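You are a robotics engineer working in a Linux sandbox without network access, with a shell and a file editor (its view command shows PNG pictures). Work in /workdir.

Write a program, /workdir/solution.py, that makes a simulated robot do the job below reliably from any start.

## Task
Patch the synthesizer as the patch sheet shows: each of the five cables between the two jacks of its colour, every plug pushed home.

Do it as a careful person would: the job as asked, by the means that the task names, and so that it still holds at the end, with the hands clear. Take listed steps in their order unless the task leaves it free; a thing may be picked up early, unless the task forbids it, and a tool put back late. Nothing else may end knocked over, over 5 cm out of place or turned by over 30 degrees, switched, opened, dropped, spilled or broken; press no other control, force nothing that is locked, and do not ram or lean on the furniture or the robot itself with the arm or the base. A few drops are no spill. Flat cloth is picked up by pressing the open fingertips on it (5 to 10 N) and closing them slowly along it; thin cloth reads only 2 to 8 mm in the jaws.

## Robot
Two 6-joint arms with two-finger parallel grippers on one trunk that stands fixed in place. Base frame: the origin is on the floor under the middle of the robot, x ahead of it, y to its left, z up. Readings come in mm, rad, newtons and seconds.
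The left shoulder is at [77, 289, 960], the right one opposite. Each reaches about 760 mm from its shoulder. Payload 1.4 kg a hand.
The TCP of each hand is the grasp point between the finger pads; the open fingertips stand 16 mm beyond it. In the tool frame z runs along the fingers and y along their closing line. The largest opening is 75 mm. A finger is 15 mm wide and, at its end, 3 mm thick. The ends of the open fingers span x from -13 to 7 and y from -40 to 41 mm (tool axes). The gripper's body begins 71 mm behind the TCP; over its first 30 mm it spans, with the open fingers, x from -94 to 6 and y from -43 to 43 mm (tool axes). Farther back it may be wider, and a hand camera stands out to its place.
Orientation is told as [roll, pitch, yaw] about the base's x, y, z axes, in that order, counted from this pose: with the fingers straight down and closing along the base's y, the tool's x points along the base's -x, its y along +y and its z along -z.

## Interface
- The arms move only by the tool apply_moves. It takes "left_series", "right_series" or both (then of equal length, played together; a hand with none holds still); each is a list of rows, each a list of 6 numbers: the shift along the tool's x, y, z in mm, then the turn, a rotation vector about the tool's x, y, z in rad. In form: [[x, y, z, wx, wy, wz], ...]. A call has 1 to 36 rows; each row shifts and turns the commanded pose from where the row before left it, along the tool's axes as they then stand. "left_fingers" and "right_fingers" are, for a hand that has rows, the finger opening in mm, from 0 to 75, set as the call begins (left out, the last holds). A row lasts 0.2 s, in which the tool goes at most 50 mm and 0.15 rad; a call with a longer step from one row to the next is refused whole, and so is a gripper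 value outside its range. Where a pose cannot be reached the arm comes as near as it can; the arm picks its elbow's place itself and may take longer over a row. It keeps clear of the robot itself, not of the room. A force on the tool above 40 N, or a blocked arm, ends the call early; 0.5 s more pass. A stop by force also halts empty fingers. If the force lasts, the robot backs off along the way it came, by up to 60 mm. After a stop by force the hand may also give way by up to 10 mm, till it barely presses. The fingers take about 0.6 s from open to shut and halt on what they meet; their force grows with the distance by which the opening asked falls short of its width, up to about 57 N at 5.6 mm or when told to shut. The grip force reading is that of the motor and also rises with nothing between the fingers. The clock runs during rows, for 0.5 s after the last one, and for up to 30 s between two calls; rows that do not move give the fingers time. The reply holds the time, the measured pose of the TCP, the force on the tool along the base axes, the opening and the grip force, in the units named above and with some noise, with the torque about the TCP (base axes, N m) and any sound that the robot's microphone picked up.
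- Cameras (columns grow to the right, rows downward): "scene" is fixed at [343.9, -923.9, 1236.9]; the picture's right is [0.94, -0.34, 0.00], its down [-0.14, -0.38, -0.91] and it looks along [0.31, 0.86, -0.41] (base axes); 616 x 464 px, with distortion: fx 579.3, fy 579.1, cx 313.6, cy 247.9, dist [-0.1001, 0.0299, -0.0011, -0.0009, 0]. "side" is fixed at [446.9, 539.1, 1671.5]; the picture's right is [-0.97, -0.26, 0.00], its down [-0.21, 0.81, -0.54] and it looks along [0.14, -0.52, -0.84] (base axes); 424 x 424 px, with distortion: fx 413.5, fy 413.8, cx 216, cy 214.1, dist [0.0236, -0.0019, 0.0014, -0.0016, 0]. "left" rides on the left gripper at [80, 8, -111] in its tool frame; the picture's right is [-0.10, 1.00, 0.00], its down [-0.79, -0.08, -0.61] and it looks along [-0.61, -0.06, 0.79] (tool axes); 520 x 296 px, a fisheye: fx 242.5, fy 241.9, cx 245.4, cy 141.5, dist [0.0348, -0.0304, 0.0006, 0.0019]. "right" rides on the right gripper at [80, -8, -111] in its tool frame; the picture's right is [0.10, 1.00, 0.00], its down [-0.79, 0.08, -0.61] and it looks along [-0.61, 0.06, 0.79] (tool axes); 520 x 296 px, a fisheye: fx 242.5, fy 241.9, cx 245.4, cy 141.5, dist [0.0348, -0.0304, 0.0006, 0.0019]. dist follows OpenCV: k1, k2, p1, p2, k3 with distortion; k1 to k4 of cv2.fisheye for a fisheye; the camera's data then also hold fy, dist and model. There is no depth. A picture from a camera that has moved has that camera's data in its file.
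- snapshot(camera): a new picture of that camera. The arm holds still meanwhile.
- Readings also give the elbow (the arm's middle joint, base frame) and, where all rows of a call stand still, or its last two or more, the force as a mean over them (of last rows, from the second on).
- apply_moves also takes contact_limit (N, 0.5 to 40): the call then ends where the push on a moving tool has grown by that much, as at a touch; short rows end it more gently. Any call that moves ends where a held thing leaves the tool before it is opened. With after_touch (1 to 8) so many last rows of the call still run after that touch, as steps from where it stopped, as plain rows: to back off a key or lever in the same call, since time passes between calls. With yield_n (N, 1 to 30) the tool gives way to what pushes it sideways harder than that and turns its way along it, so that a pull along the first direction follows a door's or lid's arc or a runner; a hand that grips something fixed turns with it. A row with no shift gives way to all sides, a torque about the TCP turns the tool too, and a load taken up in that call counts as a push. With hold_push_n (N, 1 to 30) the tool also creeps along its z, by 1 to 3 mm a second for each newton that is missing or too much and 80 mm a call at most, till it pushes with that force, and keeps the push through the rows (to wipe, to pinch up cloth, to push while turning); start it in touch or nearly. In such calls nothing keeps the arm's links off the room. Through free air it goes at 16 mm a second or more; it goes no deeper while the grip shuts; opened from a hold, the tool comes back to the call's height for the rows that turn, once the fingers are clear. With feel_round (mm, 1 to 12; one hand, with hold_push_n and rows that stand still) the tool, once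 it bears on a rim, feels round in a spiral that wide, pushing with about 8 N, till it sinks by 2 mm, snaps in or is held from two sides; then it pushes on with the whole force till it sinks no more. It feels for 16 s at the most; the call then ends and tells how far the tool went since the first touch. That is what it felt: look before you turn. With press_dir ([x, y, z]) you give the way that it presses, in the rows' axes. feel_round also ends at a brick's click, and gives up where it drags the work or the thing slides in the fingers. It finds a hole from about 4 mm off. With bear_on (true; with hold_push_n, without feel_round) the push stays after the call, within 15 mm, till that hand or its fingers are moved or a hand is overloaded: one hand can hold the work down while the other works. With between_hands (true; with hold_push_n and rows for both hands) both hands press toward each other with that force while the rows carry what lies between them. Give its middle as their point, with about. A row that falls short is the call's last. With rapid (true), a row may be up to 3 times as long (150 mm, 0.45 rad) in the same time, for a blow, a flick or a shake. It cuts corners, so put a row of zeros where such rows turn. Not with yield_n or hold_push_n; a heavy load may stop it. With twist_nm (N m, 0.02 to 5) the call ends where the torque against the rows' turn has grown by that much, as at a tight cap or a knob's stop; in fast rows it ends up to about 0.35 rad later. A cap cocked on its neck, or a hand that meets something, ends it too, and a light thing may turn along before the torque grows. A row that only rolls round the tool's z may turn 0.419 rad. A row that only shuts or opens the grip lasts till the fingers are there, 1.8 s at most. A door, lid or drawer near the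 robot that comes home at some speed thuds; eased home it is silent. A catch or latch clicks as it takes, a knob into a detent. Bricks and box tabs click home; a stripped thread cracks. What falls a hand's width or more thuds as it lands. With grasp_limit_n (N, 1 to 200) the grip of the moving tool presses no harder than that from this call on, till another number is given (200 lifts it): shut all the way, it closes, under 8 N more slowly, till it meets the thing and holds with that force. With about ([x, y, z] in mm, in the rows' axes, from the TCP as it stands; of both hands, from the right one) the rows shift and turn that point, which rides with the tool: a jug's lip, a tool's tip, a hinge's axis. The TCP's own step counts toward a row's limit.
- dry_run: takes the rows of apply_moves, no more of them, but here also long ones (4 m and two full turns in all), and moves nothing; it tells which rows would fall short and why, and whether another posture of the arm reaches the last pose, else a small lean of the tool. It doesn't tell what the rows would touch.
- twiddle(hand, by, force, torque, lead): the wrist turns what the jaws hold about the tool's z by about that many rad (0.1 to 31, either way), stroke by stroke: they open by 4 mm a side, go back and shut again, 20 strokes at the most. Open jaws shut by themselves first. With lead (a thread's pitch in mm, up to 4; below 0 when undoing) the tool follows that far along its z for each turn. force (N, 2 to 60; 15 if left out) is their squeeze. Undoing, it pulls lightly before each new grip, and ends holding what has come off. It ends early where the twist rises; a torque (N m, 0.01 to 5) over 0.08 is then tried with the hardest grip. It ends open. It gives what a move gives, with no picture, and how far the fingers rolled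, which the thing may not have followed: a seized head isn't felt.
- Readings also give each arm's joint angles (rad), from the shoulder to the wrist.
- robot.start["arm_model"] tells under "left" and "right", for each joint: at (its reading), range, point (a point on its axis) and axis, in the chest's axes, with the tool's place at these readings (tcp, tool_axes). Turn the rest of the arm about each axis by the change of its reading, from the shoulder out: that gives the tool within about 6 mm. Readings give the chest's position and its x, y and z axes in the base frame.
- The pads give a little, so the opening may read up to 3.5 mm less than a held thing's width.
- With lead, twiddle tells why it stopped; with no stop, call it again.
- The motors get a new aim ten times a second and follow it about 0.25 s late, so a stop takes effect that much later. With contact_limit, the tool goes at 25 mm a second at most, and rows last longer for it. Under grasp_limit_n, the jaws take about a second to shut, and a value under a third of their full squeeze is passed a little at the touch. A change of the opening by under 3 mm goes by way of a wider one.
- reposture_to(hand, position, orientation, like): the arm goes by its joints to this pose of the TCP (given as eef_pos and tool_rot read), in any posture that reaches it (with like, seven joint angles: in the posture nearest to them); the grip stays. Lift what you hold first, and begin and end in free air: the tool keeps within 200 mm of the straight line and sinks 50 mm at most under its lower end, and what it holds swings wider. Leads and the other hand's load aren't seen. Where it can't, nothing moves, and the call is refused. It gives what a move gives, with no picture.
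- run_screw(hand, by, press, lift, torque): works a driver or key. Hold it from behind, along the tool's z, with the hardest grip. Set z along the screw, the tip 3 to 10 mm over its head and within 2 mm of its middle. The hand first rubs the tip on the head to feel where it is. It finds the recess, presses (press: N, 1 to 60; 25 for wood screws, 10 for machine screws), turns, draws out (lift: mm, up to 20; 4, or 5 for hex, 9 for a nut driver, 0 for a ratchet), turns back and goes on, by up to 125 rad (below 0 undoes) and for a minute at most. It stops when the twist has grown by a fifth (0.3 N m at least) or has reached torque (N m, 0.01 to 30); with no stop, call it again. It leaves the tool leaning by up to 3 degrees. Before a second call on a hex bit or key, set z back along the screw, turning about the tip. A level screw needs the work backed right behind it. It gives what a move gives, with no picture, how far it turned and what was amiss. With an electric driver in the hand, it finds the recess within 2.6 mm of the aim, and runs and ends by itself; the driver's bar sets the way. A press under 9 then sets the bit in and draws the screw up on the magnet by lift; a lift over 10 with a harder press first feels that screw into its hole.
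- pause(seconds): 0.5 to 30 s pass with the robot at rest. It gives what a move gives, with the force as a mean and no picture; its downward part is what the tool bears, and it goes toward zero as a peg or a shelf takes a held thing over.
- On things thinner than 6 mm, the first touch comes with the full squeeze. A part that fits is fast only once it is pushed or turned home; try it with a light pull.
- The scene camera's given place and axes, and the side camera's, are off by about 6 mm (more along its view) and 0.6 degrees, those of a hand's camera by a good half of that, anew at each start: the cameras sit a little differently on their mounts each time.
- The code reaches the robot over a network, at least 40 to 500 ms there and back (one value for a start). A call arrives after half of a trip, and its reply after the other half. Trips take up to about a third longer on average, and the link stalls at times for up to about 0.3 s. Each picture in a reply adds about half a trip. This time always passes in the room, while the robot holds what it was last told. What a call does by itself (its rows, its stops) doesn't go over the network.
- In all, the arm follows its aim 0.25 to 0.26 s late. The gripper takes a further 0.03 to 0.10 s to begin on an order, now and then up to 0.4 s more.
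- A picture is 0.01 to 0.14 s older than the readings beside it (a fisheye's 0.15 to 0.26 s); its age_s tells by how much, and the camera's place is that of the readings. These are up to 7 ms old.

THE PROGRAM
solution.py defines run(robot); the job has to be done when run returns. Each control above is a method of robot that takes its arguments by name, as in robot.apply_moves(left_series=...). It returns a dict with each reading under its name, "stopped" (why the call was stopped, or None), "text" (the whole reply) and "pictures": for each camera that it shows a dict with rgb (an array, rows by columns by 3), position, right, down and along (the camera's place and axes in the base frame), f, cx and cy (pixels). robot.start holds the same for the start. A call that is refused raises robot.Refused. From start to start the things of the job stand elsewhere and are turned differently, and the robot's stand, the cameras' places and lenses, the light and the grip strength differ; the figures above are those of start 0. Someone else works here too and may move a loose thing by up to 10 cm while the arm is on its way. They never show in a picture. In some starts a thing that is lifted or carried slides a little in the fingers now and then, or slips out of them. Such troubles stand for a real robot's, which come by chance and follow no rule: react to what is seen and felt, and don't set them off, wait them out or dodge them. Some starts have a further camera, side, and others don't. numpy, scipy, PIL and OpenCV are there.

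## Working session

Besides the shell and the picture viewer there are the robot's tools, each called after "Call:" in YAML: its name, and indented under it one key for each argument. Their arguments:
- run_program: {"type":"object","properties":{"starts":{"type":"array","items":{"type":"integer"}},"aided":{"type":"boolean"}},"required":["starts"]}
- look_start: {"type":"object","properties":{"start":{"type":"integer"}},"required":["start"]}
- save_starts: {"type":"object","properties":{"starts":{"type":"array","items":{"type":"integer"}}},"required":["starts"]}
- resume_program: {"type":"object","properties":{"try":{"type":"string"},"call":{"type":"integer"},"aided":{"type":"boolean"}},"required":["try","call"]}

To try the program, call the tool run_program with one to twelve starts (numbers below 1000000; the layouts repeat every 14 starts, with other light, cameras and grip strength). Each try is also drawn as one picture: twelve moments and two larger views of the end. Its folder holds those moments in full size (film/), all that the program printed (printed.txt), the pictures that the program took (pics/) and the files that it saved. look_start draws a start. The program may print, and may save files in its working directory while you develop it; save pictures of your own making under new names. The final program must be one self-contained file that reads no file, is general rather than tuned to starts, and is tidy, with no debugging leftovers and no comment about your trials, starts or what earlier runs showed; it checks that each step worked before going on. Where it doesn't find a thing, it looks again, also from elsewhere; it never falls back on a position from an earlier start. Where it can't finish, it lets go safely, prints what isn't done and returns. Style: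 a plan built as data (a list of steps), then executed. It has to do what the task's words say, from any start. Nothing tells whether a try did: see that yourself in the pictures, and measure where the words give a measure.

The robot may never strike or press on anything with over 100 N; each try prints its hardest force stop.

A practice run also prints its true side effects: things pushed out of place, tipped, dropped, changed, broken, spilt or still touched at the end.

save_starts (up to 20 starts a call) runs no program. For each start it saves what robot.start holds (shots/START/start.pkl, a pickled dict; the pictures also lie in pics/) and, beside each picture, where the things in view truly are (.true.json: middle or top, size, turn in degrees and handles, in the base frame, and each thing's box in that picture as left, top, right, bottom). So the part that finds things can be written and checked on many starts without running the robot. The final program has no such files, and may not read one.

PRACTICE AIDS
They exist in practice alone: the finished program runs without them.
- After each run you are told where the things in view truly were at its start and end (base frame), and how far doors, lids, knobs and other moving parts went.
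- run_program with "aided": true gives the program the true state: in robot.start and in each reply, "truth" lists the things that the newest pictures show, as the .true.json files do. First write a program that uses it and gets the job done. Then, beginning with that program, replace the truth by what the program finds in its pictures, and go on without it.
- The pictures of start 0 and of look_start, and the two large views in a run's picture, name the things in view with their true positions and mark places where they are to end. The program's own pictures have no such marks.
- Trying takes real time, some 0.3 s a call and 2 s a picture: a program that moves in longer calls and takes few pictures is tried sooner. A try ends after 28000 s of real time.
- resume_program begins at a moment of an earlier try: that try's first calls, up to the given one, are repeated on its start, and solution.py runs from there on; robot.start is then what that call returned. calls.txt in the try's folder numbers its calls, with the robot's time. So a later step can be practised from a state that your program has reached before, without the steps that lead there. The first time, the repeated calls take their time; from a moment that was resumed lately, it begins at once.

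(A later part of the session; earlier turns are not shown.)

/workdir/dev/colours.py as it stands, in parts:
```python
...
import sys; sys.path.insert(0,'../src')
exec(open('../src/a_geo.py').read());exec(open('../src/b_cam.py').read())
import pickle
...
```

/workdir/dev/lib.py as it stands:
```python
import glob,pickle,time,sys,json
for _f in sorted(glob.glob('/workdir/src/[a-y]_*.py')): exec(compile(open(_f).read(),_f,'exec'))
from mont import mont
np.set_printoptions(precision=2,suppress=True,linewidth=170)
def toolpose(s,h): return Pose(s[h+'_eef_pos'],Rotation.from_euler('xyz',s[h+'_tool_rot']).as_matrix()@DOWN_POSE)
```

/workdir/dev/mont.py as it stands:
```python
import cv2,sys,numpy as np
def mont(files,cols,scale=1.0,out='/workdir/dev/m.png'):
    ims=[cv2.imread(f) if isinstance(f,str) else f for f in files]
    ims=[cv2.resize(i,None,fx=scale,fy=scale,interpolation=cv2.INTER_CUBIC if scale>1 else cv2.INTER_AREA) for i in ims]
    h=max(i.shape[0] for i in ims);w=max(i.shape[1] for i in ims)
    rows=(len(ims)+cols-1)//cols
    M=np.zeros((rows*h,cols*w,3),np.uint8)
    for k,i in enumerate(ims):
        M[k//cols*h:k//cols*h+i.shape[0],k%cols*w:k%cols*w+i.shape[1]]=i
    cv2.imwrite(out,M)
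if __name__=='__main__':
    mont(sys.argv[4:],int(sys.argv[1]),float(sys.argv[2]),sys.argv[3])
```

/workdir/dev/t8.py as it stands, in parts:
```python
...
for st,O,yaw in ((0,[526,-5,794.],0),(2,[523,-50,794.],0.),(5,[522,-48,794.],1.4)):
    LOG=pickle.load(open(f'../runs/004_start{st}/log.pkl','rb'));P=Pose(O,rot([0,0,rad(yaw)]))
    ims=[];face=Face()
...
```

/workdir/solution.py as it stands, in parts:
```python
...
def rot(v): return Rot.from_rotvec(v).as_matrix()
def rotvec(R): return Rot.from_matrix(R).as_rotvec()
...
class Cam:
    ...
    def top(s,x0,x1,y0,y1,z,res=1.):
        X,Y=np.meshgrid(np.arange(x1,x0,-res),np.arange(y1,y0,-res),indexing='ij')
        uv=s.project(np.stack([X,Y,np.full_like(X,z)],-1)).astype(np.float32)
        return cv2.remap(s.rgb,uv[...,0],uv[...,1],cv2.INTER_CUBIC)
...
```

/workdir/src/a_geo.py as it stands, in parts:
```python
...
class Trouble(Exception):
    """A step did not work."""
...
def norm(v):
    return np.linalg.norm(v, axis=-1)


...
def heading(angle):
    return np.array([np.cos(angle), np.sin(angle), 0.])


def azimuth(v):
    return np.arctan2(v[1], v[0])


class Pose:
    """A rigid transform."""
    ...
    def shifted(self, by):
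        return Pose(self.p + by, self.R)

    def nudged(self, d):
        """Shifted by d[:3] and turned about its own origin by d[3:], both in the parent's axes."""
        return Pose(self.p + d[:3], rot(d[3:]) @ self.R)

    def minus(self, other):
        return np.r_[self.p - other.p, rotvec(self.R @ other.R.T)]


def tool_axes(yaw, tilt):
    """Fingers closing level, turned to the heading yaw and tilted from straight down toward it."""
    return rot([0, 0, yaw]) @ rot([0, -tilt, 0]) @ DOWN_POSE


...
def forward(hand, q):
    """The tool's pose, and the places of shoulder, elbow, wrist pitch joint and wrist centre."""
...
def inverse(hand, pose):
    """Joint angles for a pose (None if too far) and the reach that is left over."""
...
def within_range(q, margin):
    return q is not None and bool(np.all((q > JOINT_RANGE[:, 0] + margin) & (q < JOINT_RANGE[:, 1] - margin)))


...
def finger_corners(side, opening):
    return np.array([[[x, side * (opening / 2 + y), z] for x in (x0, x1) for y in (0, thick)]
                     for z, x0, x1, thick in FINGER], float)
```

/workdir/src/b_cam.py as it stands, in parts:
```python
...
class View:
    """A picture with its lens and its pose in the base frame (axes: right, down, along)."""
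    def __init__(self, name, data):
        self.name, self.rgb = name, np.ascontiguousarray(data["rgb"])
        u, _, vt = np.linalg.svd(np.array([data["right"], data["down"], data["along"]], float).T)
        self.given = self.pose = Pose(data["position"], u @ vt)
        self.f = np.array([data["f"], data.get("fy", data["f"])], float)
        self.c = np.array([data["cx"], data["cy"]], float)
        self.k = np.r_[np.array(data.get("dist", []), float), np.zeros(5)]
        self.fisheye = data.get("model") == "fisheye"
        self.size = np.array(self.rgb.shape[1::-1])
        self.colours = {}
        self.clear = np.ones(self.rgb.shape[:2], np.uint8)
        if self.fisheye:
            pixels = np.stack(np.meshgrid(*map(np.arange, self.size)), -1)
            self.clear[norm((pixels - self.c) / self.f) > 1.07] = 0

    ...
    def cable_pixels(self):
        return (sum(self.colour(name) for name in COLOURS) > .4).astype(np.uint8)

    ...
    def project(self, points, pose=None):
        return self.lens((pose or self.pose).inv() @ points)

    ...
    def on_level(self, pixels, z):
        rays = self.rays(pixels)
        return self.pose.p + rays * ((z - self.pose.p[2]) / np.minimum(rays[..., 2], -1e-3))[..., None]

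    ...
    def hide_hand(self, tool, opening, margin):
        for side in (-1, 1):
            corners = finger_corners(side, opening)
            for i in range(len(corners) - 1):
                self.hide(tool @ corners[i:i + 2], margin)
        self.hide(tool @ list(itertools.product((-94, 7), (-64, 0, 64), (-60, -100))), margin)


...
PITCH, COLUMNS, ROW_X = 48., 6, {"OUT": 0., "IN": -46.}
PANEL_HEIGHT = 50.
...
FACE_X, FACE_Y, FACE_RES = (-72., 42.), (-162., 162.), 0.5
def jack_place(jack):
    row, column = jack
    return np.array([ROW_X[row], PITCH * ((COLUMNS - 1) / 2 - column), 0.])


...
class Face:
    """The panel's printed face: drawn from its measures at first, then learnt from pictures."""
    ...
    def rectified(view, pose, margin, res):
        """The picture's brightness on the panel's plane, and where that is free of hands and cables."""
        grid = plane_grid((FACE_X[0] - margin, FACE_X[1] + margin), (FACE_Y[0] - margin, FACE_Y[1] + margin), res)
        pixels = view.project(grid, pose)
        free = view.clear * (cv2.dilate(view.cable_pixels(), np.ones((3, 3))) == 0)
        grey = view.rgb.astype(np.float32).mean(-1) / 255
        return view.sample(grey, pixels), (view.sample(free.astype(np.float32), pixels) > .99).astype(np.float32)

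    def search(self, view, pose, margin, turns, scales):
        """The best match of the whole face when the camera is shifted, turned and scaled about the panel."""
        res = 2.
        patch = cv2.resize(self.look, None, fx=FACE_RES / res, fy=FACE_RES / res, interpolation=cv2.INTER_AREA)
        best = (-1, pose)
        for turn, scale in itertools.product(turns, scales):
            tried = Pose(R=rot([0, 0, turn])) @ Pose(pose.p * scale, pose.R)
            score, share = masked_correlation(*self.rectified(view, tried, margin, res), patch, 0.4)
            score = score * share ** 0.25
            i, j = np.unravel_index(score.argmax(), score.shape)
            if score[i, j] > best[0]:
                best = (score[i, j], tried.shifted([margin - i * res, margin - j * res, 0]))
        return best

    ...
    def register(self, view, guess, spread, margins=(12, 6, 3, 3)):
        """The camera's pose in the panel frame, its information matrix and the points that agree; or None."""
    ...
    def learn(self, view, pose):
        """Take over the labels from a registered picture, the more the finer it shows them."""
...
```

```bash
cd /workdir/src; cat > c_arm.py <<'E'

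# ---------------------------------------------------------------- arms

# What is unknown about an arm: six joint offsets, the camera's seat (six numbers), the sag of three joints.
ARM_SPREAD = np.r_[[rad(2.8)] * 6, [2.5] * 3, [rad(.35)] * 3, [rad(.7)] * 3]
PLAY = np.diag([.8] * 3 + [rad(.25)] * 3) ** 2
STILL = [0.] * 6


def tool_reading(reply, hand):
    turn = Rotation.from_euler("xyz", reply[hand + "_tool_rot"]).as_matrix()
    return Pose(reply[hand + "_eef_pos"], turn @ DOWN_POSE)


def sagged(q, errors):
    """The true joint angles behind the read ones."""
    lean = np.sin(np.cumsum(q[1:4]))
    load = np.array([lean @ [1, .7, .3], lean @ [0, .7, .3], lean[2]])
    return q + errors[:6] + np.r_[0, errors[12:15] * load, 0, 0]


def between(a, b, step=35., turn=0.11):
    """Poses from a (left out) straight to b."""
    d = b.minus(a)
    n = max(1, int(np.ceil(max(norm(d[:3]) / step, norm(d[3:]) / turn))))
    return [a.nudged(d * (i + 1) / n) for i in range(n)]


class Arm:
    """One arm, moved in true poses: its joint errors are learnt from where its camera sees the panel."""

    def __init__(self, robot, hand):
        self.robot, self.hand = robot, hand
        self.errors, self.sightings = np.zeros(len(ARM_SPREAD)), []
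        self.read(robot.start)
        self.command = self.reading
        self.mount = self.reading.inv() @ View(hand, robot.start["pictures"][hand]).given

    def read(self, reply):
        hand = self.hand
        j, mirror = reply[hand + "_joint angles"], -1 if hand == "left" else 1
        self.q = np.array([mirror * j[0], j[1], j[3], j[4], mirror * (np.pi / 2 - j[5]), mirror * j[6]])
        self.reading = tool_reading(reply, hand)
        self.force = np.array(reply[hand + "_ft_force"], float)
        self.opening = reply[hand + "_gripper_width"]

    def true_pose(self, q, reading, errors):
        return forward(self.hand, sagged(q, errors))[0] @ forward(self.hand, q)[0].inv() @ reading

    @property
    def pose(self):
        return self.true_pose(self.q, self.reading, self.errors)

    @property
    def aim(self):
        """The true pose that the present command stands for."""
        return self.true_pose(self.q, self.command, self.errors)

    @property
    def camera(self):
        """The camera's pose in the tool frame."""
        return self.mount.nudged(self.errors[6:12])

    def joints(self, pose, spare=3., margin=0.03):
        """The joint readings that put the tool at this true pose; None where it is out of reach."""
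        true, left_over = inverse(self.hand, pose)
        if true is None or left_over < spare:
            return None
        q = 2 * true - sagged(true, self.errors)
        q += true - sagged(q, self.errors)
        return q if within_range(q, margin) and q[2] > 0.24 + 3 * margin else None

    def misfit(self, errors, panel):
        """How far the registered pictures disagree with these errors, in units of their uncertainty."""
        camera = self.mount.nudged(errors[6:12])
        return np.concatenate([errors / ARM_SPREAD] + [
            weight @ (panel.inv() @ self.true_pose(q, reading, errors) @ camera).minus(seen)
            for q, reading, seen, weight in self.sightings])

    def add_sighting(self, seen, info):
        weight = np.linalg.cholesky(np.linalg.inv(np.linalg.inv(info + 1e-4 * np.eye(6)) + PLAY)).T
        self.sightings = self.sightings[:6] + self.sightings[6:][-14:] + [(self.q, self.reading, seen, weight)]

    def play(self, poses, fingers=None, rest=1, **options):
        """Go through these true poses, a row each. Tells whether the move was stopped."""
        rows, at = [], self.command
        for pose in poses:
            q = self.joints(pose, 0, 0)
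            if q is None:
                raise Trouble(f"the {self.hand} arm cannot reach its way")
            for target in between(at, forward(self.hand, q)[0], 48, 0.145):
                rows.append([float(v) for v in np.r_[(target.p - at.p) @ at.R, rotvec(at.R.T @ target.R)]])
                at = target
        rows += [STILL] * rest
        if fingers is not None:
            options[self.hand + "_fingers"] = float(fingers)
        for first in range(0, len(rows), 36):
            reply = self.robot.apply_moves(**{self.hand + "_series": rows[first:first + 36]}, **options)
            self.read(reply)
            if reply["stopped"]:
                break
        self.reply = reply
        self.command = self.reading if reply["stopped"] else at
        log(f"  {self.hand} t={reply['t']} rows={len(rows)} at={self.pose.p} err={self.reading.p - at.p} F={self.force} w={self.opening} {options} {reply['stopped']} {reply.get('sound', '')}")  # DEV
        return bool(reply["stopped"])

    def line(self, target, step=35., **options):
        return self.play(between(self.aim, target, step), **options)

    def grip(self, opening, rows=4, **options):
        self.play([], fingers=opening, rest=rows, **options)

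E
cat > d_world.py <<'E'

# ---------------------------------------------------------------- the room

PIN, BODY, RELIEF = 14., 26., 8.
PLUG_RADIUS, PIN_RADIUS = 6., 1.75
CASE = np.array([[-75., -172., -PANEL_HEIGHT], [79., 172., 3.]])
KNOBS = np.array([[42., -132., 0.], [68., 132., 17.]])


def hand_shape(arm, opening):
    """Points that span the hand (tool frame), their radii, and which of them are fingertips."""
    fingers = np.concatenate([finger_corners(side, opening) for side in (-1, 1)], 1)
    fingers = np.concatenate([fingers, (fingers[1:] + fingers[:-1]) / 2]).reshape(-1, 3)
    body = list(itertools.product((-94, -44, 6), (-43, 0, 43), (-71, -101)))
    stick = np.linspace(arm.mount.p, [0, 0, -140], 5)
    wrist = [[-44, 0, z] for z in (-130, -165, -200)]
    points = np.concatenate([fingers, body, stick, wrist])
    radii = np.r_[np.zeros(len(fingers) + len(body)), 15, [7] * 4, [38] * 3]
    return points, radii, points[:, 2] > -20


def box_distance(points, box):
    off = np.maximum(box[0] - points, points - box[1])
    return norm(np.maximum(off, 0)) + np.minimum(off.max(-1), 0)


def arm_shape(arm, q, opening):
    """Balls that cover the whole arm in the base frame."""
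    tool, joints = forward(arm.hand, sagged(q, arm.errors))
    points, radii, _ = hand_shape(arm, opening)
    links = np.concatenate([np.linspace(a, b, 6) for a, b in zip(joints[:-1], joints[1:])])
    return np.concatenate([tool @ points, links]), np.r_[radii + 8, [45] * len(links)]


class Bench:
    """What is known about the workplace, and the means to look and to travel in it."""

    def __init__(self, robot):
        self.robot = robot
        self.arms = {hand: Arm(robot, hand) for hand in HANDS}
        self.fixed = [name for name in robot.start["pictures"] if name not in HANDS]
        self.fixed_poses = {}
        self.face = Face()
        self.panel = None
        self.seated = {}

    def other(self, arm):
        return self.arms[HANDS[arm.hand == "left"]]

    @property
    def mat(self):
        return self.panel.p[2] - PANEL_HEIGHT

    # -- looking

    def picture(self, name):
        view = View(name, self.robot.snapshot(camera=name)["pictures"][name])
        if name in HANDS:
            arm = self.arms[name]
            view.pose = arm.pose @ arm.camera
            view.hide_hand(arm.pose, arm.opening, 7)
        else:
            view.pose = self.fixed_poses.get(name, view.given)
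        for arm in self.arms.values():
            if arm.hand != name:
                view.hide_hand(arm.pose, arm.opening, 5)
        dump(view, self)  # DEV
        return view

    def search_panel(self, view):
        """Look for the panel all over the picture: its pose in the base frame, or None."""
        middle = Pose([480, 0, SHOULDER["left"][2] - 170])
        turns = rad(np.arange(-90, 91, 5))
        _, pose = self.face.search(view, middle.inv() @ view.pose, 320, turns, (.84, .92, 1, 1.09, 1.2), 4.)
        _, pose = self.face.search(view, pose, 30, rad(np.arange(-4, 5, 2)), (.96, 1, 1.04))
        found = self.face.register(view, pose, (25, .02 if view.name in self.fixed else .1))
        log("search", view.name, found and len(found[2]))  # DEV
        if found is None or len(found[2]) < 8:
            return None
        panel = view.pose @ found[0].inv()
        return Pose(panel.p, rot([0, 0, azimuth(panel.R[:, 0])]))

    def find_panel(self):
        for name in self.fixed + list(HANDS):
            self.panel = self.search_panel(self.picture(name))
            if self.panel:
                return
        raise Trouble("the synthesizer is not in sight")

    def look(self, arm):
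        """A hand's picture, posed by the panel if that is in view (view.registered tells)."""
        view = self.picture(arm.hand)
        guess = self.panel.inv() @ view.pose
        if len(arm.sightings) < 3:
            _, guess = self.face.search(view, guess, 60, rad(np.arange(-12, 13, 3)), (.9, 1, 1.1))
            found = self.face.register(view, guess, (15, .1), (16, 10, 6, 3, 3))
        else:
            found = self.face.register(view, guess, (3, .02))
        view.registered = found is not None
        log("look", arm.hand, found and (len(found[2]), (self.panel @ found[0]).minus(view.pose) * [1, 1, 1, 57.3, 57.3, 57.3]))  # DEV
        if found:
            seen, info, points = found
            view.pose = self.panel @ seen
            if len(points) >= (30 if self.face.learnt else 10) and not self.seated:
                self.face.learn(view, seen)
            if len(points) >= 10:
                arm.add_sighting(seen, info)
                arm.errors = ARM_SPREAD * least_squares(
                    lambda z: arm.misfit(z * ARM_SPREAD, self.panel), arm.errors / ARM_SPREAD,
                    loss="soft_l1", f_scale=2, max_nfev=4).x
        return view

    def settle_frames(self):
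        """Fit the panel's place together with both arms' errors, then pose the fixed cameras by the panel."""
        arms, first, n = list(self.arms.values()), self.panel, len(ARM_SPREAD)

        def panel_of(z):
            return first.nudged(np.r_[15 * z[:3], 0, 0, .03 * z[3]])

        def misfit(z):
            return np.concatenate([z[:4]] + [arm.misfit(z[4 + i * n:4 + (i + 1) * n] * ARM_SPREAD, panel_of(z))
                                             for i, arm in enumerate(arms)])

        start = np.concatenate([np.zeros(4)] + [arm.errors / ARM_SPREAD for arm in arms])
        z = least_squares(misfit, start, loss="soft_l1", f_scale=2, max_nfev=8).x
        self.panel = panel_of(z)
        for i, arm in enumerate(arms):
            arm.errors = z[4 + i * n:4 + (i + 1) * n] * ARM_SPREAD
            log("errors", arm.hand, np.degrees(arm.errors[:6]), arm.errors[6:9], np.degrees(arm.errors[9:]))  # DEV
        log("panel", self.panel.p, np.degrees(azimuth(self.panel.R[:, 0])), "rms", np.std(misfit(z)))  # DEV

    # -- room to move

    def clearance(self, arm, pose, opening):
        """How far the fingertips, and the rest of the hand, stay from the table, the synthesizer and its plugs."""
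        points, radii, tips = hand_shape(arm, opening)
        local = self.panel.inv() @ pose @ points
        gap = np.minimum(box_distance(local, CASE), box_distance(local, KNOBS))
        for jack in self.seated:
            place = jack_place(jack)
            gap = np.minimum(gap, box_distance(local, np.array([place - [7, 7, 0], place + [7, 7, BODY + RELIEF]])))
        floor = local[:, 2] + PANEL_HEIGHT
        return gap[tips].min(), (np.minimum(gap, floor) - radii)[~tips].min()

    def apart(self, arm, q, opening, other_q=None):
        """The gap to the other arm and to the trunk."""
        other = self.other(arm)
        mine, r = arm_shape(arm, q, opening)
        theirs, s = arm_shape(other, other.q if other_q is None else other_q, other.opening)
        hand = slice(0, -12)
        trunk = min((box_distance(mine[hand], box) - r[hand]).min() for box in TRUNK)
        return min((norm(mine[:, None] - theirs) - r[:, None] - s).min(), trunk)

    def free(self, arm, pose, opening, room):
        q = arm.joints(pose)
        return q is not None and min(self.clearance(arm, pose, opening)) > room and self.apart(arm, q, opening) > 15

    def route(self, arm, target, opening, room=25., load=None):
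        """Poses that lead to the target clear of everything: straight, else by the joints, else over the top."""
        start = arm.aim

        def raised(pose, height):
            for back in (0, 30, 60, 100):
                tried = pose.shifted(height * UP - back * heading(azimuth(pose.p - SHOULDER[arm.hand])))
                if arm.joints(tried) is not None:
                    return tried
            return pose

        def straight(a, b):
            return between(a, b)

        def by_joints(a, b):
            qa, qb = (inverse(arm.hand, pose)[0] for pose in (a, b))
            if qa is None or qb is None:
                return [b]
            n = int(max(abs(qb - qa).max() / .08, len(between(a, b))))
            return [forward(arm.hand, q)[0] for q in np.linspace(qa, qb, n + 2)[1:]]

        def gap(pose):
            least = min(*self.clearance(arm, pose, opening), pose.p[2] - self.mat)
            if load is not None:
                tip = self.panel.inv() @ pose @ load
                least = min(least, tip[2] + PANEL_HEIGHT, box_distance(tip, CASE + [[0, 0, 0], [0, 0, 35]]))
            return least

        def allowed(path):
            ends = [(start.p, gap(start)), (target.p, gap(target))]
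            for pose in path:
                need = min([room] + [g - 2 + .35 * norm(pose.p - p) for p, g in ends])
                q = arm.joints(pose, 0.5, 0.01)
                if q is None or gap(pose) < need or self.apart(arm, q, opening) < 5:
                    return False
            return True

        for rise, fall in ((0, 0), (50, 0), (0, 50), (50, 50), (100, 50), (50, 100), (100, 100), (160, 160)):
            a, b = raised(start, rise) if rise else start, raised(target, fall) if fall else target
            for middle in (straight, by_joints):
                path = (straight(start, a) if rise else []) + middle(a, b) + (straight(b, target) if fall else [])
                if allowed(path):
                    return path
        return None

    def travel(self, arm, target, fingers=None, load=None, rest=2):
        opening = arm.opening if fingers is None else fingers
        path = self.route(arm, target, opening, load=load)
        if path is None:
            raise Trouble(f"the {arm.hand} arm finds no free way")
        if arm.play(path, fingers, rest):
            raise Trouble(f"the {arm.hand} arm was stopped on its way")
        if norm(arm.reading.p - arm.command.p) > 15:
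            arm.command = arm.reading
            raise Trouble(f"the {arm.hand} arm fell short")

    def park(self, arm):
        side = 1 if arm.hand == "left" else -1
        self.travel(arm, Pose([300, side * 440, self.panel.p[2] + 190], tool_axes(side * .3, 0)))

    # -- calibration

    def jacks_in_view(self, arm, pose, lens):
        """How well the hand's camera would show each jack from this pose (0 if not at all)."""
        jacks = self.panel @ [jack_place(j) for j in itertools.product(ROW_X, range(COLUMNS))]
        camera = pose @ arm.camera
        quality = (camera.p[2] - jacks[:, 2]) / norm(jacks - camera.p) ** 2
        return in_open_view(lens, lens.project(jacks, camera), 22) * np.maximum(quality, 0)

    def calibrate(self, arm):
        """Show the panel to the hand's camera from postures that differ as much as they can."""
        lens, options = View(arm.hand, self.robot.start["pictures"][arm.hand]), []
        for x, y, z, yaw, tilt, roll in itertools.product(
                (-130, -80, -30, 20), range(-180, 181, 60), (85, 120), range(-80, 81, 40), (-5, 15, 35, 55), (0,)):
            pose = self.panel @ Pose([x, y, z], tool_axes(rad(yaw), rad(tilt)))
            q = arm.joints(pose, 15, 0.15)
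            if q is not None:
                shown = self.jacks_in_view(arm, pose, lens)
                if np.count_nonzero(shown) >= 9 and shown.sum() > .018 and self.free(arm, pose, 12, 45):
                    options.append((pose, q, np.count_nonzero(shown), shown.sum()))
        visited = []
        for _ in range(7):
            if len(arm.sightings) >= 4 or not options:
                break
            if len(arm.sightings) == 0:
                options.sort(key=lambda o: o[2] + 60 * o[3])
            else:
                options.sort(key=lambda o: min(norm(o[1] - q) for q in visited) * (o[2] * o[3]) ** .5)
            pose, q, *_ = options.pop()
            visited.append(q)
            self.travel(arm, pose, fingers=12)
            self.look(arm)
        if len(arm.sightings) < 3:
            raise Trouble(f"the {arm.hand} camera cannot make out the panel")


TRUNK = (np.array([[-100., -380., 840.], [110., 380., 930.]]), np.array([[-80., -80., 0.], [80., 80., 900.]]))


def in_open_view(lens, pixels, margin):
    """Whether these pixels of a hand's camera lie inside its picture and clear of its own narrow fingers."""
    u, v = pixels[..., 0] - lens.c[0], pixels[..., 1] - lens.c[1]
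    inside = (v > margin - lens.c[1]) & (np.hypot(u, v) < lens.f[0] - margin) & (v < lens.c[1] - margin)
    return inside & (v < -32 - margin + np.maximum(abs(u) - 30, 0) * 1.2)

E
python3 - <<'E'
s=open('b_cam.py').read()
s=s.replace("def search(self, view, pose, margin, turns, scales):","def search(self, view, pose, margin, turns, scales, res=2.):").replace("        res = 2.\n","")
s=s.replace("        patch = cv2.resize(self.look, None, fx=FACE_RES / res, fy=FACE_RES / res, interpolation=cv2.INTER_AREA)\n","        patch = cv2.resize(self.look, None, fx=FACE_RES / res, fy=FACE_RES / res, interpolation=cv2.INTER_AREA)\n")
s=s.replace('''        free = view.clear * (cv2.dilate(view.cable_pixels(), np.ones((3, 3))) == 0)
''','''        free = view.clear * (cv2.dilate(view.cable_pixels(), np.ones((3, 3))) == 0)
''')
s=s.replace("        self.colours = {}\n","        self.colours, self.registered = {}, False\n")
open('b_cam.py','w').write(s)
E
cat > ../dev/devhooks.py <<'E'
import pickle, time, os
np.set_printoptions(precision=1, suppress=True, linewidth=200)
_LOGF = open('log.txt', 'a')
def log(*a):
    print(*a, file=_LOGF, flush=True)
_N = [0]
_TRUTH = {}
def dump(view, bench):
    _N[0] += 1
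    os.makedirs('v', exist_ok=True)
    d = dict(name=view.name, rgb=view.rgb, f=view.f, c=view.c, k=view.k, fisheye=view.fisheye, pose=(view.pose.p, view.pose.R), given=(view.given.p, view.given.R), clear=np.packbits(view.clear),
             panel=bench.panel and (bench.panel.p, bench.panel.R), seated=dict(bench.seated), truth=_TRUTH.get('last'),
             arms={h: dict(q=a.q, reading=(a.reading.p, a.reading.R), errors=a.errors, opening=a.opening, pose=(a.pose.p, a.pose.R), camera=(a.camera.p, a.camera.R)) for h, a in bench.arms.items()})
    pickle.dump(d, open(f'v/{_N[0]:03d}.pkl', 'wb'))
    if bench.face.learnt and not bench.seated: pickle.dump(bench.face.__dict__, open('v/face.pkl', 'wb'))
    log(f'[pic {_N[0]} {view.name}]')
class Spy:
    def __init__(s, robot): s.r = robot; s.start = robot.start; s.Refused = robot.Refused; s.n = 0
    def __getattr__(s, k):
        f = getattr(s.r, k)
        def g(**kw):
            r = f(**kw); s.n += 1
            if k == 'snapshot': _TRUTH['last'] = r.get('truth')
            extra = [l for l in r.get('text', '').split('\n') if not any(l.startswith(x) for x in ('t:', 'left_', 'right_', 'chest', 'taken', 'left joints', 'right joints'))]
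            if extra: log('   TEXT', extra)
            return r
        return g
E
cat > ../dev/build.py <<'E'
import glob,sys,re
src=''.join(open(f).read() for f in sorted(glob.glob('/workdir/src/[a-y]_*.py')))
if sys.argv[1]=='final':
    src+=open('/workdir/src/z_run.py').read()
    src=''.join(l for l in src.splitlines(True) if not l.rstrip().endswith('# DEV'))
else:
    src+=open('/workdir/dev/devhooks.py').read()+open(sys.argv[1]).read()
    src+='\n_run=run\ndef run(robot):\n    t0=time.process_time()\n    try: _run(Spy(robot))\n    finally: log("cpu",time.process_time()-t0)\n'
compile(src,'solution','exec')
open('/workdir/solution.py','w').write(src)
E
cat > ../dev/exp2.py <<'E'
def truths(name):
    return [t for t in _TRUTH['last'] if t['name']==name]
def true_plug(bench,colour,near):
    c=[]
    for cam in('side','scene'):
        bench.picture(cam);c+=truths(colour+' patch plug')
        c.sort(key=lambda t:norm(np.array(t['centre'])-near))
        if c and norm(np.array(c[0]['centre'])-near)<30: break
    log('TRUE',c[:2]);return c[0]
def run(robot):
    b=Bench(robot);b.find_panel();log(b.panel.p)
    L,R=b.arms['left'],b.arms['right']
    b.park(L);b.calibrate(R);b.park(R);b.calibrate(L);b.settle_frames()
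    true_panel=np.array([526,-5,794.]);off=b.panel.p-true_panel;log('off',off)
    c=np.array([478,213,750.])+off
    A=tool_axes(0,rad(-10))
    g=Pose(c-A[:,2]*10.5,A)
    b.travel(L,g.shifted(40*UP),fingers=28);b.look(L)
    L.line(g.shifted(-4*UP),step=5,contact_limit=6)
    b.look(L)
    L.grip(0,5);b.look(L)
    L.line(L.aim.shifted(40*UP),rest=2);b.look(L)
    true_plug(b,'yellow',L.pose.p)
    A=tool_axes(0,rad(80));J=b.panel@jack_place(('OUT',0))
    h=Pose(J+UP*(29+20)-A[:,2]*10.5,A)
    b.travel(L,L.aim.shifted(50*UP))
    b.travel(L,h);b.look(L)
    true_plug(b,'yellow',L.pose.p);b.picture('scene')
    b.travel(R,Pose(J+[-20,-130,70],tool_axes(rad(40),rad(35))));b.look(R)
    log('jack',J,'tool',L.pose.p,L.pose.R)
E
cd ../dev; python3 build.py exp2.py
```

```text
(no output)
```

Call:
run_program:
  starts: [0]
  aided: true

```text
start 0: the program crashed; ended at 0 s after 1 calls; force stops 0; side effects: none; picture: runs/005_start0/film.png
truly, at the start (base frame, mm): red patch cable middle [582.0, 330.0, 746.0]; red patch plug middle [473.0, 352.0, 750.0], turned -90.0 degrees; red patch plug middle [473.0, 308.0, 750.0], turned -90.0 degrees; yellow patch cable middle [582.0, 235.0, 746.0]; yellow patch plug middle [473.0, 257.0, 750.0], turned -90.0 degrees; yellow patch plug middle [473.0, 213.0, 750.0], turned -90.0 degrees; green patch cable middle [582.0, -245.0, 746.0]; green patch plug middle [473.0, -223.0, 750.0], turned -90.0 degrees; green patch plug middle [473.0, -267.0, 750.0], turned -90.0 degrees; blue patch cable middle [582.0, -340.0, 746.0]; blue patch plug middle [473.0, -318.0, 750.0], turned -90.0 degrees; blue patch plug middle [473.0, -362.0, 750.0], turned -90.0 degrees; purple patch cable middle [713.0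, 24.0, 746.0]; purple patch plug middle [691.0, -85.0, 750.0], turned 0.0 degrees; purple patch plug middle [735.0, -85.0, 750.0], turned 0.0 degrees; desk synthesizer middle [528.0, -5.0, 777.0], turned -90.0 degrees
truly, at the end (base frame, mm): red patch cable middle [582.0, 330.0, 746.0]; red patch plug middle [473.0, 352.0, 750.0], turned -90.0 degrees; red patch plug middle [473.0, 308.0, 750.0], turned -90.0 degrees; yellow patch cable middle [582.0, 235.0, 746.0]; yellow patch plug middle [473.0, 257.0, 750.0], turned -90.0 degrees; yellow patch plug middle [473.0, 213.0, 750.0], turned -90.0 degrees; green patch cable middle [582.0, -245.0, 746.0]; green patch plug middle [473.0, -223.0, 750.0], turned -90.0 degrees; green patch plug middle [473.0, -267.0, 750.0], turned -90.0 degrees; blue patch cable middle [582.0, -340.0, 746.0]; blue patch plug middle [473.0, -318.0, 750.0], turned -90.0 degrees; blue patch plug middle [473.0, -362.0, 750.0], turned -90.0 degrees; purple patch cable middle [713.0, 24.0, 746.0]; purple patch plug middle [691.0, -85.0, 750.0], turned 0.0 degrees; purple patch plug middle [735.0, -85.0, 750.0], turned 0.0 degrees; desk synthesizer middle [528.0, -5.0, 777.0], turned -90.0 degrees
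Traceback (most recent call last):
  File "solution.py", line 834, in run
    try: _run(Spy(robot))
         ~~~~^^^^^^^^^^^^
  File "solution.py", line 812, in run
    b.park(L);b.calibrate(R);b.park(R);b.calibrate(L);b.settle_frames()
    ~~~~~~^^^
  File "solution.py", line 726, in park
    self.travel(arm, Pose([300, side * 440, self.panel.p[2] + 190], tool_axes(side * .3, 0)))
    ~~~~~~~~~~~^^^^^^^^^^^^^^^^^^^^^^^^^^^^^^^^^^^^^^^^^^^^^^^^^^^^^^^^^^^^^^^^^^^^^^^^^^^^^^
  File "solution.py", line 717, in travel
    raise Trouble(f"the {arm.hand} arm finds no free way")
<run_path>.Trouble: the left arm finds no free way
```

```bash
cd /workdir/dev; cat > mock.py <<'E'
from lib import *
import os
os.makedirs('/tmp/mock',exist_ok=True);os.chdir('/tmp/mock')
if os.path.exists('log.txt'): os.remove('log.txt')
exec(open('/workdir/dev/devhooks.py').read())
class Mock:
    Refused=RuntimeError
    def __init__(s,st):
        s.start=pickle.load(open(f'/workdir/shots/{st}/start.pkl','rb'));s.t=0
        s.pose={h:toolpose(s.start,h) for h in HANDS};s.w={h:75. for h in HANDS}
        s.mount={h:s.pose[h].inv()@View(h,s.start['pictures'][h]).given for h in HANDS}
        for c in('side','scene','left','right'):
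            for t in json.load(open(f'/workdir/shots/{st}/pics/000_{c}.true.json'))['things']:
                if 'synth' in t['name']: s.panel=Pose(np.array(t['centre'])+[0,0,17],rot([0,0,rad(t['yaw']+90)]))@Pose([-2,0,0])
        s.tex=cv2.imread('/workdir/dev/face0.png')[::-1,::-1].copy()
    def reply(s):
        r=dict(t=round(s.t,1),stopped=None,text='',pictures={})
        for h in HANDS:
            q=inverse(h,s.pose[h])[0];m=-1 if h=='left' else 1
            r[h+'_eef_pos']=s.pose[h].p;r[h+'_tool_rot']=Rotation.from_matrix(s.pose[h].R@DOWN_POSE.T).as_euler('xyz');r[h+'_ft_force']=[0,0,0];r[h+'_gripper_width']=s.w[h]
            r[h+'_joint angles']=[m*q[0],q[1],0,q[2],q[3],np.pi/2-m*q[4],m*q[5]]
        return r
    def apply_moves(s,**k):
        for h in HANDS:
            for row in k.get(h+'_series',[]):
                assert norm(row[:3])<=50 and norm(row[3:])<=.15
                s.pose[h]=s.pose[h]@Pose(row[:3],rot(row[3:]));s.t+=.2
            if h+'_fingers' in k: s.w[h]=k[h+'_fingers']
        s.t+=.5
        return s.reply()
    def snapshot(s,camera):
        d=dict(s.start['pictures'][camera])
        if camera in HANDS:
            c=s.pose[camera]@s.mount[camera];d.update(position=c.p,right=c.R[:,0],down=c.R[:,1],along=c.R[:,2])
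            v=View(camera,d);uv=np.stack(np.meshgrid(np.arange(1040),np.arange(592)),-1)/2-.25
            P=(s.panel.inv()@v.on_level(uv,s.panel.p[2])).astype(np.float32)
            d['rgb']=cv2.resize(cv2.remap(s.tex,(P[...,1]-FACE_Y[0])*2-.5,(P[...,0]-FACE_X[0])*2-.5,cv2.INTER_LINEAR,borderValue=(90,90,90)),(520,296),interpolation=cv2.INTER_AREA)
        return dict(pictures={camera:d},text='')
E
cat > t10.py <<'E'
from mock import *
b=Bench(Mock(0));b.find_panel();print(b.panel.p)
L=b.arms['left'];print(L.q,inverse('left',L.reading)[0],b.arms['right'].q,inverse('right',b.arms['right'].reading)[0])
t=Pose([300,440, b.panel.p[2] + 190], tool_axes(.3, 0))
for p in between(L.aim,t): q=L.joints(p,.5,.01);print(q,b.clearance(L,p,75),b.apart(L,q,75))
E
python3 t10.py
```

```text
Traceback (most recent call last):
  File "/workdir/dev/t10.py", line 2, in <module>
    b=Bench(Mock(0));b.find_panel();print(b.panel.p)
                     ~~~~~~~~~~~~^^
  File "/workdir/src/d_world.py", line 85, in find_panel
    self.panel = self.search_panel(self.picture(name))
                                   ~~~~~~~~~~~~^^^^^^
  File "/workdir/src/d_world.py", line 67, in picture
    dump(view, self)  # DEV
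    ^^^^
NameError: name 'dump' is not defined
```

```bash
cd /workdir/dev; sed -i "s#^exec(open('/workdir/dev/devhooks.py').read())#import lib\nexec(open('/workdir/dev/devhooks.py').read(),lib.__dict__)\nfrom lib import *\nfrom lib import _TRUTH#" mock.py; python3 t10.py
```

```text
[504.8 -16.3 808.2]
[-0.6  0.3  1.4  1.4 -0.  -0.6] [-0.6  0.3  1.4  1.4 -0.  -0.6] [-0.6  0.1  1.7  1.3 -0.  -0.6] [-0.6  0.1  1.7  1.3 -0.  -0.6]
[-0.5  0.3  1.5  1.4 -0.  -0.5] (np.float64(187.01408857614499), np.float64(219.41712948526276)) -15.0
[-0.4  0.2  1.6  1.4 -0.  -0.5] (np.float64(188.57517742251991), np.float64(220.94074387435157)) -15.0
[-0.3  0.1  1.6  1.3 -0.  -0.4] (np.float64(190.4155935485176), np.float64(222.4772923648357)) -15.0
[-0.2  0.1  1.7  1.4 -0.  -0.3] (np.float64(196.76479790767297), np.float64(226.57056577982135)) -15.0
[-0.1  0.1  1.7  1.4 -0.  -0.2] (np.float64(208.6025951354059), np.float64(235.7676207905982)) -15.0
[ 0.   0.1  1.7  1.4 -0.  -0.1] (np.float64(225.08167833472507), np.float64(249.5254135657948)) -15.0
[ 0.2  0.1  1.7  1.4 -0.  -0. ] (np.float64(245.28377879132452), np.float64(264.621093991349)) -15.0
[ 0.3  0.1  1.7  1.4 -0.   0. ] (np.float64(268.3833574584843), np.float64(266.4136597300038)) -15.0
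[ 0.4  0.1  1.6  1.4 -0.   0.1] (np.float64(293.7100463647359), np.float64(268.206640474825)) -15.0
[0.5 0.2 1.5 1.4 0.  0.2] (np.float64(320.7479293686822), np.float64(270.0)) -15.0
```

```bash
cd /workdir/dev; sed -i 's/hand = slice(0, -12)/hand = slice(0, -18)/' ../src/d_world.py; cat > t10.py <<'E'
from mock import *
for st in (0,8,12,11):
    t0=time.time();m=Mock(st);b=Bench(m);b.find_panel();print(st,b.panel.p-m.panel.p,time.time()-t0)
    L,R=b.arms['left'],b.arms['right']
    b.park(L);b.calibrate(R);b.park(R);b.calibrate(L);b.settle_frames();print(b.panel.p-m.panel.p,m.t,time.time()-t0)
E
python3 t10.py; tail -32 /tmp/mock/log.txt | cut -c1-150
```

```text
0 [-21.2 -11.3  14.2] 2.168837070465088
[-1.  -0.8  1.3] 27.599999999999948 13.890146017074585
8 [ 9.8 -0.2  7.2] 2.1838109493255615
[0.  0.2 1.2] 25.599999999999955 13.830609798431396
12 [ 9.9 -3.7 10.5] 2.1031596660614014
[-0.1 -0.6  1. ] 28.599999999999945 14.533066511154175
11 [-1.3 -1.   3.1] 2.19457745552063
[-0.2 -0.2  0.5] 24.39999999999996 13.936059951782227
panel [466.4 -95.1 795. ] 44.92871399427686 rms 0.13372929767476388
[pic 28 scene]
search scene 11
  left t=1.5 rows=5 at=[300.  440.  987.1] err=[0. 0. 0.] F=[0. 0. 0.] w=75.0 {} None 
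  right t=3.8 rows=9 at=[ 491.7 -151.1  882.1] err=[0. 0. 0.] F=[0. 0. 0.] w=12.0 {'right_fingers': 12.0} None 
[pic 29 right]
look right (12, array([-0.8, -1.6,  3.4, -0. ,  0.1,  0.3]))
  right t=6.3 rows=10 at=[ 492.7 -331.1  917.1] err=[ 0. -0.  0.] F=[0. 0. 0.] w=12.0 {'right_fingers': 12.0} None 
[pic 30 right]
look right (46, array([ 1.2, -0.8,  0.2,  0.1,  0. ,  0.1]))
  right t=8.6 rows=9 at=[ 442.  -211.4  882.1] err=[ 0. -0.  0.] F=[0. 0. 0.] w=12.0 {'right_fingers': 12.0} None 
[pic 31 right]
look right (46, array([-0.7, -0.7,  0.7,  0.1, -0.1, -0. ]))
  right t=11.1 rows=10 at=[ 542.7 -330.8  917.1] err=[ 0. -0.  0.] F=[0. 0. 0.] w=12.0 {'right_fingers': 12.0} None 
[pic 32 right]
look right (46, array([ 0.1,  0.3, -0.2, -0.1, -0.1,  0. ]))
  right t=14.0 rows=12 at=[ 300.  -440.   987.1] err=[ 0. -0.  0.] F=[0. 0. 0.] w=12.0 {} None 
  left t=18.1 rows=18 at=[441.3 -91.4 882.1] err=[0. 0. 0.] F=[0. 0. 0.] w=12.0 {'left_fingers': 12.0} None 
[pic 33 left]
look left (46, array([-1.5, -1.9,  3.2, -0. ,  0.1,  0.3]))
  left t=20.4 rows=9 at=[490.7  28.9 917.1] err=[0. 0. 0.] F=[0. 0. 0.] w=12.0 {'left_fingers': 12.0} None 
[pic 34 left]
look left (46, array([-0.5,  0. ,  0.6, -0.1, -0.3, -0.1]))
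  left t=22.7 rows=9 at=[440.7  28.6 917.1] err=[0. 0. 0.] F=[0. 0. 0.] w=12.0 {'left_fingers': 12.0} None 
[pic 35 left]
look left (46, array([-0.6, -0.1,  0.3,  0. ,  0. ,  0. ]))
  left t=24.4 rows=6 at=[490.7  28.9 882.1] err=[0. 0. 0.] F=[0. 0. 0.] w=12.0 {'left_fingers': 12.0} None 
[pic 36 left]
look left (44, array([-0.4,  0.5, -0.4, -0.1, -0. ,  0. ]))
errors left [-0.  -0.   0.   0.  -0.1 -0. ] [-0.3 -0.1  0.2] [-0.  0.  0. -0.  0. -0.]
errors right [-0.  -0.  -0.1  0.1  0.1 -0.1] [-0.1 -0.1 -0.2] [ 0.  -0.   0.   0.1  0.   0. ]
panel [ 522.8 -150.2  794.5] 0.020370424591949737 rms 0.08044373714109983
```

```bash
cd /workdir/dev; python3 build.py exp2.py; cat > show.py <<'E'
from lib import *
import os
def lastrun(st=None):
    return sorted(glob.glob('/workdir/runs/*'+(f'_start{st}' if st is not None else '')),key=os.path.getmtime)[-1]
def load(run,n):
    d=pickle.load(open(f'{run}/v/{n:03d}.pkl','rb'))
    v=View(d['name'],dict(rgb=d['rgb'],position=d['given'][0],right=d['given'][1][:,0],down=d['given'][1][:,1],along=d['given'][1][:,2],f=d['f'][0],fy=d['f'][1],cx=d['c'][0],cy=d['c'][1],dist=d['k'][:5],model='fisheye' if d['fisheye'] else 'radial'))
    v.pose=Pose(*d['pose']);v.clear=np.unpackbits(d['clear'])[:v.clear.size].reshape(v.clear.shape);v.d=d
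    return v
def pic(v,n=''):
    im=v.rgb[...,::-1].copy()
    if v.fisheye: im=im[::-1,::-1].copy()
    cv2.putText(im,f'{n} {v.name}',(3,14),0,.5,(0,255,255));return im
if __name__=='__main__':
    run=sys.argv[1] if sys.argv[1].startswith('/') else (lastrun() if sys.argv[1]=='-' else sorted(glob.glob('/workdir/runs/'+sys.argv[1]+'*'))[-1])
    mont([pic(load(run,int(n)),n) for n in sys.argv[4:]],int(sys.argv[2]),float(sys.argv[3]))
E
```

```text
(no output)
```

Call:
run_program:
  starts: [0]
  aided: true

```text
start 0: the program crashed; ended at 49 s after 28 calls; force stops 0; side effects: patch yellow b is still touched; picture: runs/006_start0/film.png
truly, at the start (base frame, mm): red patch cable middle [582.0, 330.0, 746.0]; red patch plug middle [473.0, 352.0, 750.0], turned -90.0 degrees; red patch plug middle [473.0, 308.0, 750.0], turned -90.0 degrees; yellow patch cable middle [582.0, 235.0, 746.0]; yellow patch plug middle [473.0, 257.0, 750.0], turned -90.0 degrees; yellow patch plug middle [473.0, 213.0, 750.0], turned -90.0 degrees; green patch cable middle [582.0, -245.0, 746.0]; green patch plug middle [473.0, -223.0, 750.0], turned -90.0 degrees; green patch plug middle [473.0, -267.0, 750.0], turned -90.0 degrees; blue patch cable middle [582.0, -340.0, 746.0]; blue patch plug middle [473.0, -318.0, 750.0], turned -90.0 degrees; blue patch plug middle [473.0, -362.0, 750.0], turned -90.0 degrees; purple patch cable middle [713.0, 24.0, 746.0]; purple patch plug middle [691.0, -85.0, 750.0], turned 0.0 degrees; purple patch plug middle [735.0, -85.0, 750.0], turned 0.0 degrees; desk synthesizer middle [528.0, -5.0, 777.0], turned -90.0 degrees
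truly, at the end (base frame, mm): red patch cable middle [582.0, 330.0, 746.0]; red patch plug middle [473.0, 352.0, 750.0], turned -90.0 degrees; red patch plug middle [473.0, 308.0, 750.0], turned -90.0 degrees; yellow patch cable middle [581.0, 235.0, 756.0]; yellow patch plug middle [473.0, 257.0, 750.0], turned -90.0 degrees; yellow patch plug middle [473.0, 212.0, 784.0], turned -89.0 degrees; green patch cable middle [582.0, -245.0, 746.0]; green patch plug middle [473.0, -223.0, 750.0], turned -90.0 degrees; green patch plug middle [473.0, -267.0, 750.0], turned -90.0 degrees; blue patch cable middle [582.0, -340.0, 746.0]; blue patch plug middle [473.0, -318.0, 750.0], turned -90.0 degrees; blue patch plug middle [473.0, -362.0, 750.0], turned -90.0 degrees; purple patch cable middle [713.0, 24.0, 746.0]; purple patch plug middle [691.0, -85.0, 750.0], turned 0.0 degrees; purple patch plug middle [735.0, -85.0, 750.0], turned 0.0 degrees; desk synthesizer middle [528.0, -5.0, 777.0], turned -90.0 degrees
Traceback (most recent call last):
  File "solution.py", line 834, in run
    try: _run(Spy(robot))
         ~~~~^^^^^^^^^^^^
  File "solution.py", line 825, in run
    b.travel(L,L.aim.shifted(50*UP))
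    ~~~~~~~~^^^^^^^^^^^^^^^^^^^^^^^^
  File "solution.py", line 717, in travel
    raise Trouble(f"the {arm.hand} arm finds no free way")
<run_path>.Trouble: the left arm finds no free way
```

```bash
cd /workdir; cut -c1-260 runs/006_start0/log.txt | grep -v "^\[pic [1-9] " | grep -v "^  right t=[0-9]\." | tail -50
```

```text
search scene 12
[504.9 -15.8 808. ]
  left t=5.3 rows=12 at=[ 301.3  440.8 1000. ] err=[1.3 0.8 2. ] F=[0.  0.  0.4] w=75.0 {} None 
look right (11, array([-19.6,  -8.2,  12.3,   1.6,   2.5,  -5.3]))
  right t=12.7 rows=10 at=[ 476.6 -196.6  926. ] err=[ 0.  -0.5 -2.1] F=[ 2.7  0.4 -0.1] w=11.9 {'right_fingers': 12.0} None 
look right (46, array([-11. ,  -4.4,   7.6,   2. ,   0.3,  -1.5]))
  right t=15.9 rows=9 at=[425.8 -75.  893.9] err=[0.3 1.6 1. ] F=[-1.1 -1.1  0.4] w=11.9 {'right_fingers': 12.0} None 
look right (46, array([-7.4,  0.6, -0.8,  0.8, -1. ,  0.1]))
  right t=19.4 rows=10 at=[ 527.6 -195.3  929. ] err=[1.  0.3 1.2] F=[-3.7 -1.  -0.5] w=11.9 {'right_fingers': 12.0} None 
look right (46, array([-3.5, -0.1, -2.2,  0. , -1.2, -0.2]))
  right t=22.9 rows=12 at=[ 303.1 -439.9  997.6] err=[ 3.1  0.2 -0.5] F=[-0.4 -0.2 -0.2] w=11.9 {} None 
  left t=26.6 rows=15 at=[474.6  43.4 894.5] err=[ 0.2 -0.5  1.5] F=[-3.3  2.   0. ] w=12.2 {'left_fingers': 12.0} None 
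look left (45, array([-26.3, -11.7,  15.5,  -0.4,  -0.8,   0.4]))
  left t=30.0 rows=10 at=[473.  164.6 926.4] err=[-0.4  0.7 -1.6] F=[1.9 0.2 0.6] w=12.2 {'left_fingers': 12.0} None 
look left (46, array([-5.4,  6.4,  3.4, -0.2, -3.2,  0. ]))
  left t=33.3 rows=9 at=[425.2  43.4 894.6] err=[ 0.8 -0.1  1.6] F=[-0.6  0.9 -0.2] w=12.2 {'left_fingers': 12.0} None 
look left (46, array([-1.3, -5.3,  1.2,  1.1,  0.8, -0.1]))
  left t=36.6 rows=9 at=[525.1 165.4 928.8] err=[1.8 1.1 0.8] F=[-2.5  0.4 -0.8] w=12.2 {'left_fingers': 12.0} None 
look left (46, array([-3.7,  3.5, -4.4, -0.8, -0.8,  0.3]))
errors left [-0.5 -0.7  0.7 -1.2 -0.1  0.3] [ 1.9  1.3 -3.8] [-0.  -0.1 -0.   0.1  0.1  0.1]
errors right [-1.6  0.5  0.4  1.2  1.8  5.4] [ 1.2 -1.2 -0.2] [ 0.  -0.2  0.1 -0.1  0.  -0.1]
panel [525.9  -9.2 795.4] -0.7525397339180735 rms 0.48223182168925943
off [-0.1 -4.2  1.4]
  left t=40.6 rows=12 at=[480.9 209.3 802.8] err=[1.1 0.5 1.1] F=[-3.7  0.8  0.8] w=28.2 {'left_fingers': 28.0} None 
[pic 10 left]
look left (29, array([ 1.6, -0.8, -2.3, -0.1, -0.4, -0.3]))
  left t=43.6 rows=10 at=[480.3 208.8 760.6] err=[0.6 0.  2.8] F=[-3.3  0.4  1.8] w=28.2 {'contact_limit': 6} None 
[pic 11 left]
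look left (17, array([ 1.1, -0.6, -0.8,  0. , -0.1, -0.2]))
  left t=46.4 rows=5 at=[480.7 208.8 760.2] err=[0.7 0.1 2.8] F=[-3.2 -0.1  1.9] w=10.6 {'left_fingers': 0.0} None 
[pic 12 left]
look left (17, array([ 0.5, -0.6, -0.5, -0. , -0.1, -0.2]))
  left t=48.3 rows=4 at=[481.2 208.9 795.4] err=[ 0.9  0.2 -1.8] F=[ 0.7  0.5 -0.4] w=10.6 {} None 
[pic 13 left]
look left (25, array([ 0.3, -0.2, -1.4, -0.1,  0.1, -0.2]))
[pic 14 side]
TRUE [{'name': 'yellow patch plug', 'centre': [473.0, 212.0, 784.0], 'size': [12.0, 12.0, 48.0], 'yaw': -89.0, 'tilt': 90, 'foot_top_z': [778.0, 791.0]}, {'name': 'yellow patch plug', 'centre': [473.0, 257.0, 750.0], 'size': [12.0, 12.0, 48.0], 'yaw': -90.0, '
cpu 10.795061338
```

```bash
cd /workdir/dev; python3 - <<'E'
s=open('exp2.py').read()
s=s.replace("    b.travel(L,L.aim.shifted(50*UP))\n","")
s=s.replace("b.travel(L,h);","b.travel(L,h,load=[30,0,16]);")
s+='''
    J0=np.array([526,115,794.])
    def tip():
        t=true_plug(b,'yellow',L.pose.p-off);return t
    for k in range(3):
        t=tip();e=J0+[0,0,24+(8,4,4)[k]]-t['centre']
        L.line(L.aim.shifted(e),rest=2)
    tip();b.look(L);b.look(R)
    for k in range(6):
        L.line(L.aim.shifted(-4*UP),step=2,rest=2);tip()
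        if L.force[2]>25: break
    b.look(L);b.look(R)
    L.grip(26);tip();b.look(R)
    L.line(L.aim@Pose([0,0,-40]));tip();b.look(R);b.picture('scene')
'''
open('exp2.py','w').write(s)
E
python3 build.py exp2.py
```

```text
(no output)
```

Call:
run_program:
  starts: [0]
  aided: true

```text
start 0: the program ran to its end; ended at 76 s after 63 calls; force stops 0; side effects: none; picture: runs/007_start0/film.png
truly, at the start (base frame, mm): red patch cable middle [582.0, 330.0, 746.0]; red patch plug middle [473.0, 352.0, 750.0], turned -90.0 degrees; red patch plug middle [473.0, 308.0, 750.0], turned -90.0 degrees; yellow patch cable middle [582.0, 235.0, 746.0]; yellow patch plug middle [473.0, 257.0, 750.0], turned -90.0 degrees; yellow patch plug middle [473.0, 213.0, 750.0], turned -90.0 degrees; green patch cable middle [582.0, -245.0, 746.0]; green patch plug middle [473.0, -223.0, 750.0], turned -90.0 degrees; green patch plug middle [473.0, -267.0, 750.0], turned -90.0 degrees; blue patch cable middle [582.0, -340.0, 746.0]; blue patch plug middle [473.0, -318.0, 750.0], turned -90.0 degrees; blue patch plug middle [473.0, -362.0, 750.0], turned -90.0 degrees; purple patch cable middle [713.0, 24.0, 746.0]; purple patch plug middle [691.0, -85.0, 750.0], turned 0.0 degrees; purple patch plug middle [735.0, -85.0, 750.0], turned 0.0 degrees; desk synthesizer middle [528.0, -5.0, 777.0], turned -90.0 degrees
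truly, at the end (base frame, mm): red patch cable middle [582.0, 330.0, 746.0]; red patch plug middle [473.0, 352.0, 750.0], turned -90.0 degrees; red patch plug middle [473.0, 308.0, 750.0], turned -90.0 degrees; yellow patch cable middle [577.0, 180.0, 800.0]; yellow patch plug middle [472.0, 259.0, 750.0], turned -118.0 degrees; yellow patch plug middle [527.0, 116.0, 813.0], turned -89.0 degrees; green patch cable middle [582.0, -245.0, 746.0]; green patch plug middle [473.0, -223.0, 750.0], turned -90.0 degrees; green patch plug middle [473.0, -267.0, 750.0], turned -90.0 degrees; blue patch cable middle [582.0, -340.0, 746.0]; blue patch plug middle [473.0, -318.0, 750.0], turned -90.0 degrees; blue patch plug middle [473.0, -362.0, 750.0], turned -90.0 degrees; purple patch cable middle [713.0, 24.0, 746.0]; purple patch plug middle [691.0, -85.0, 750.0], turned 0.0 degrees; purple patch plug middle [735.0, -85.0, 750.0], turned 0.0 degrees; desk synthesizer middle [528.0, -5.0, 777.0], turned -90.0 degrees
```

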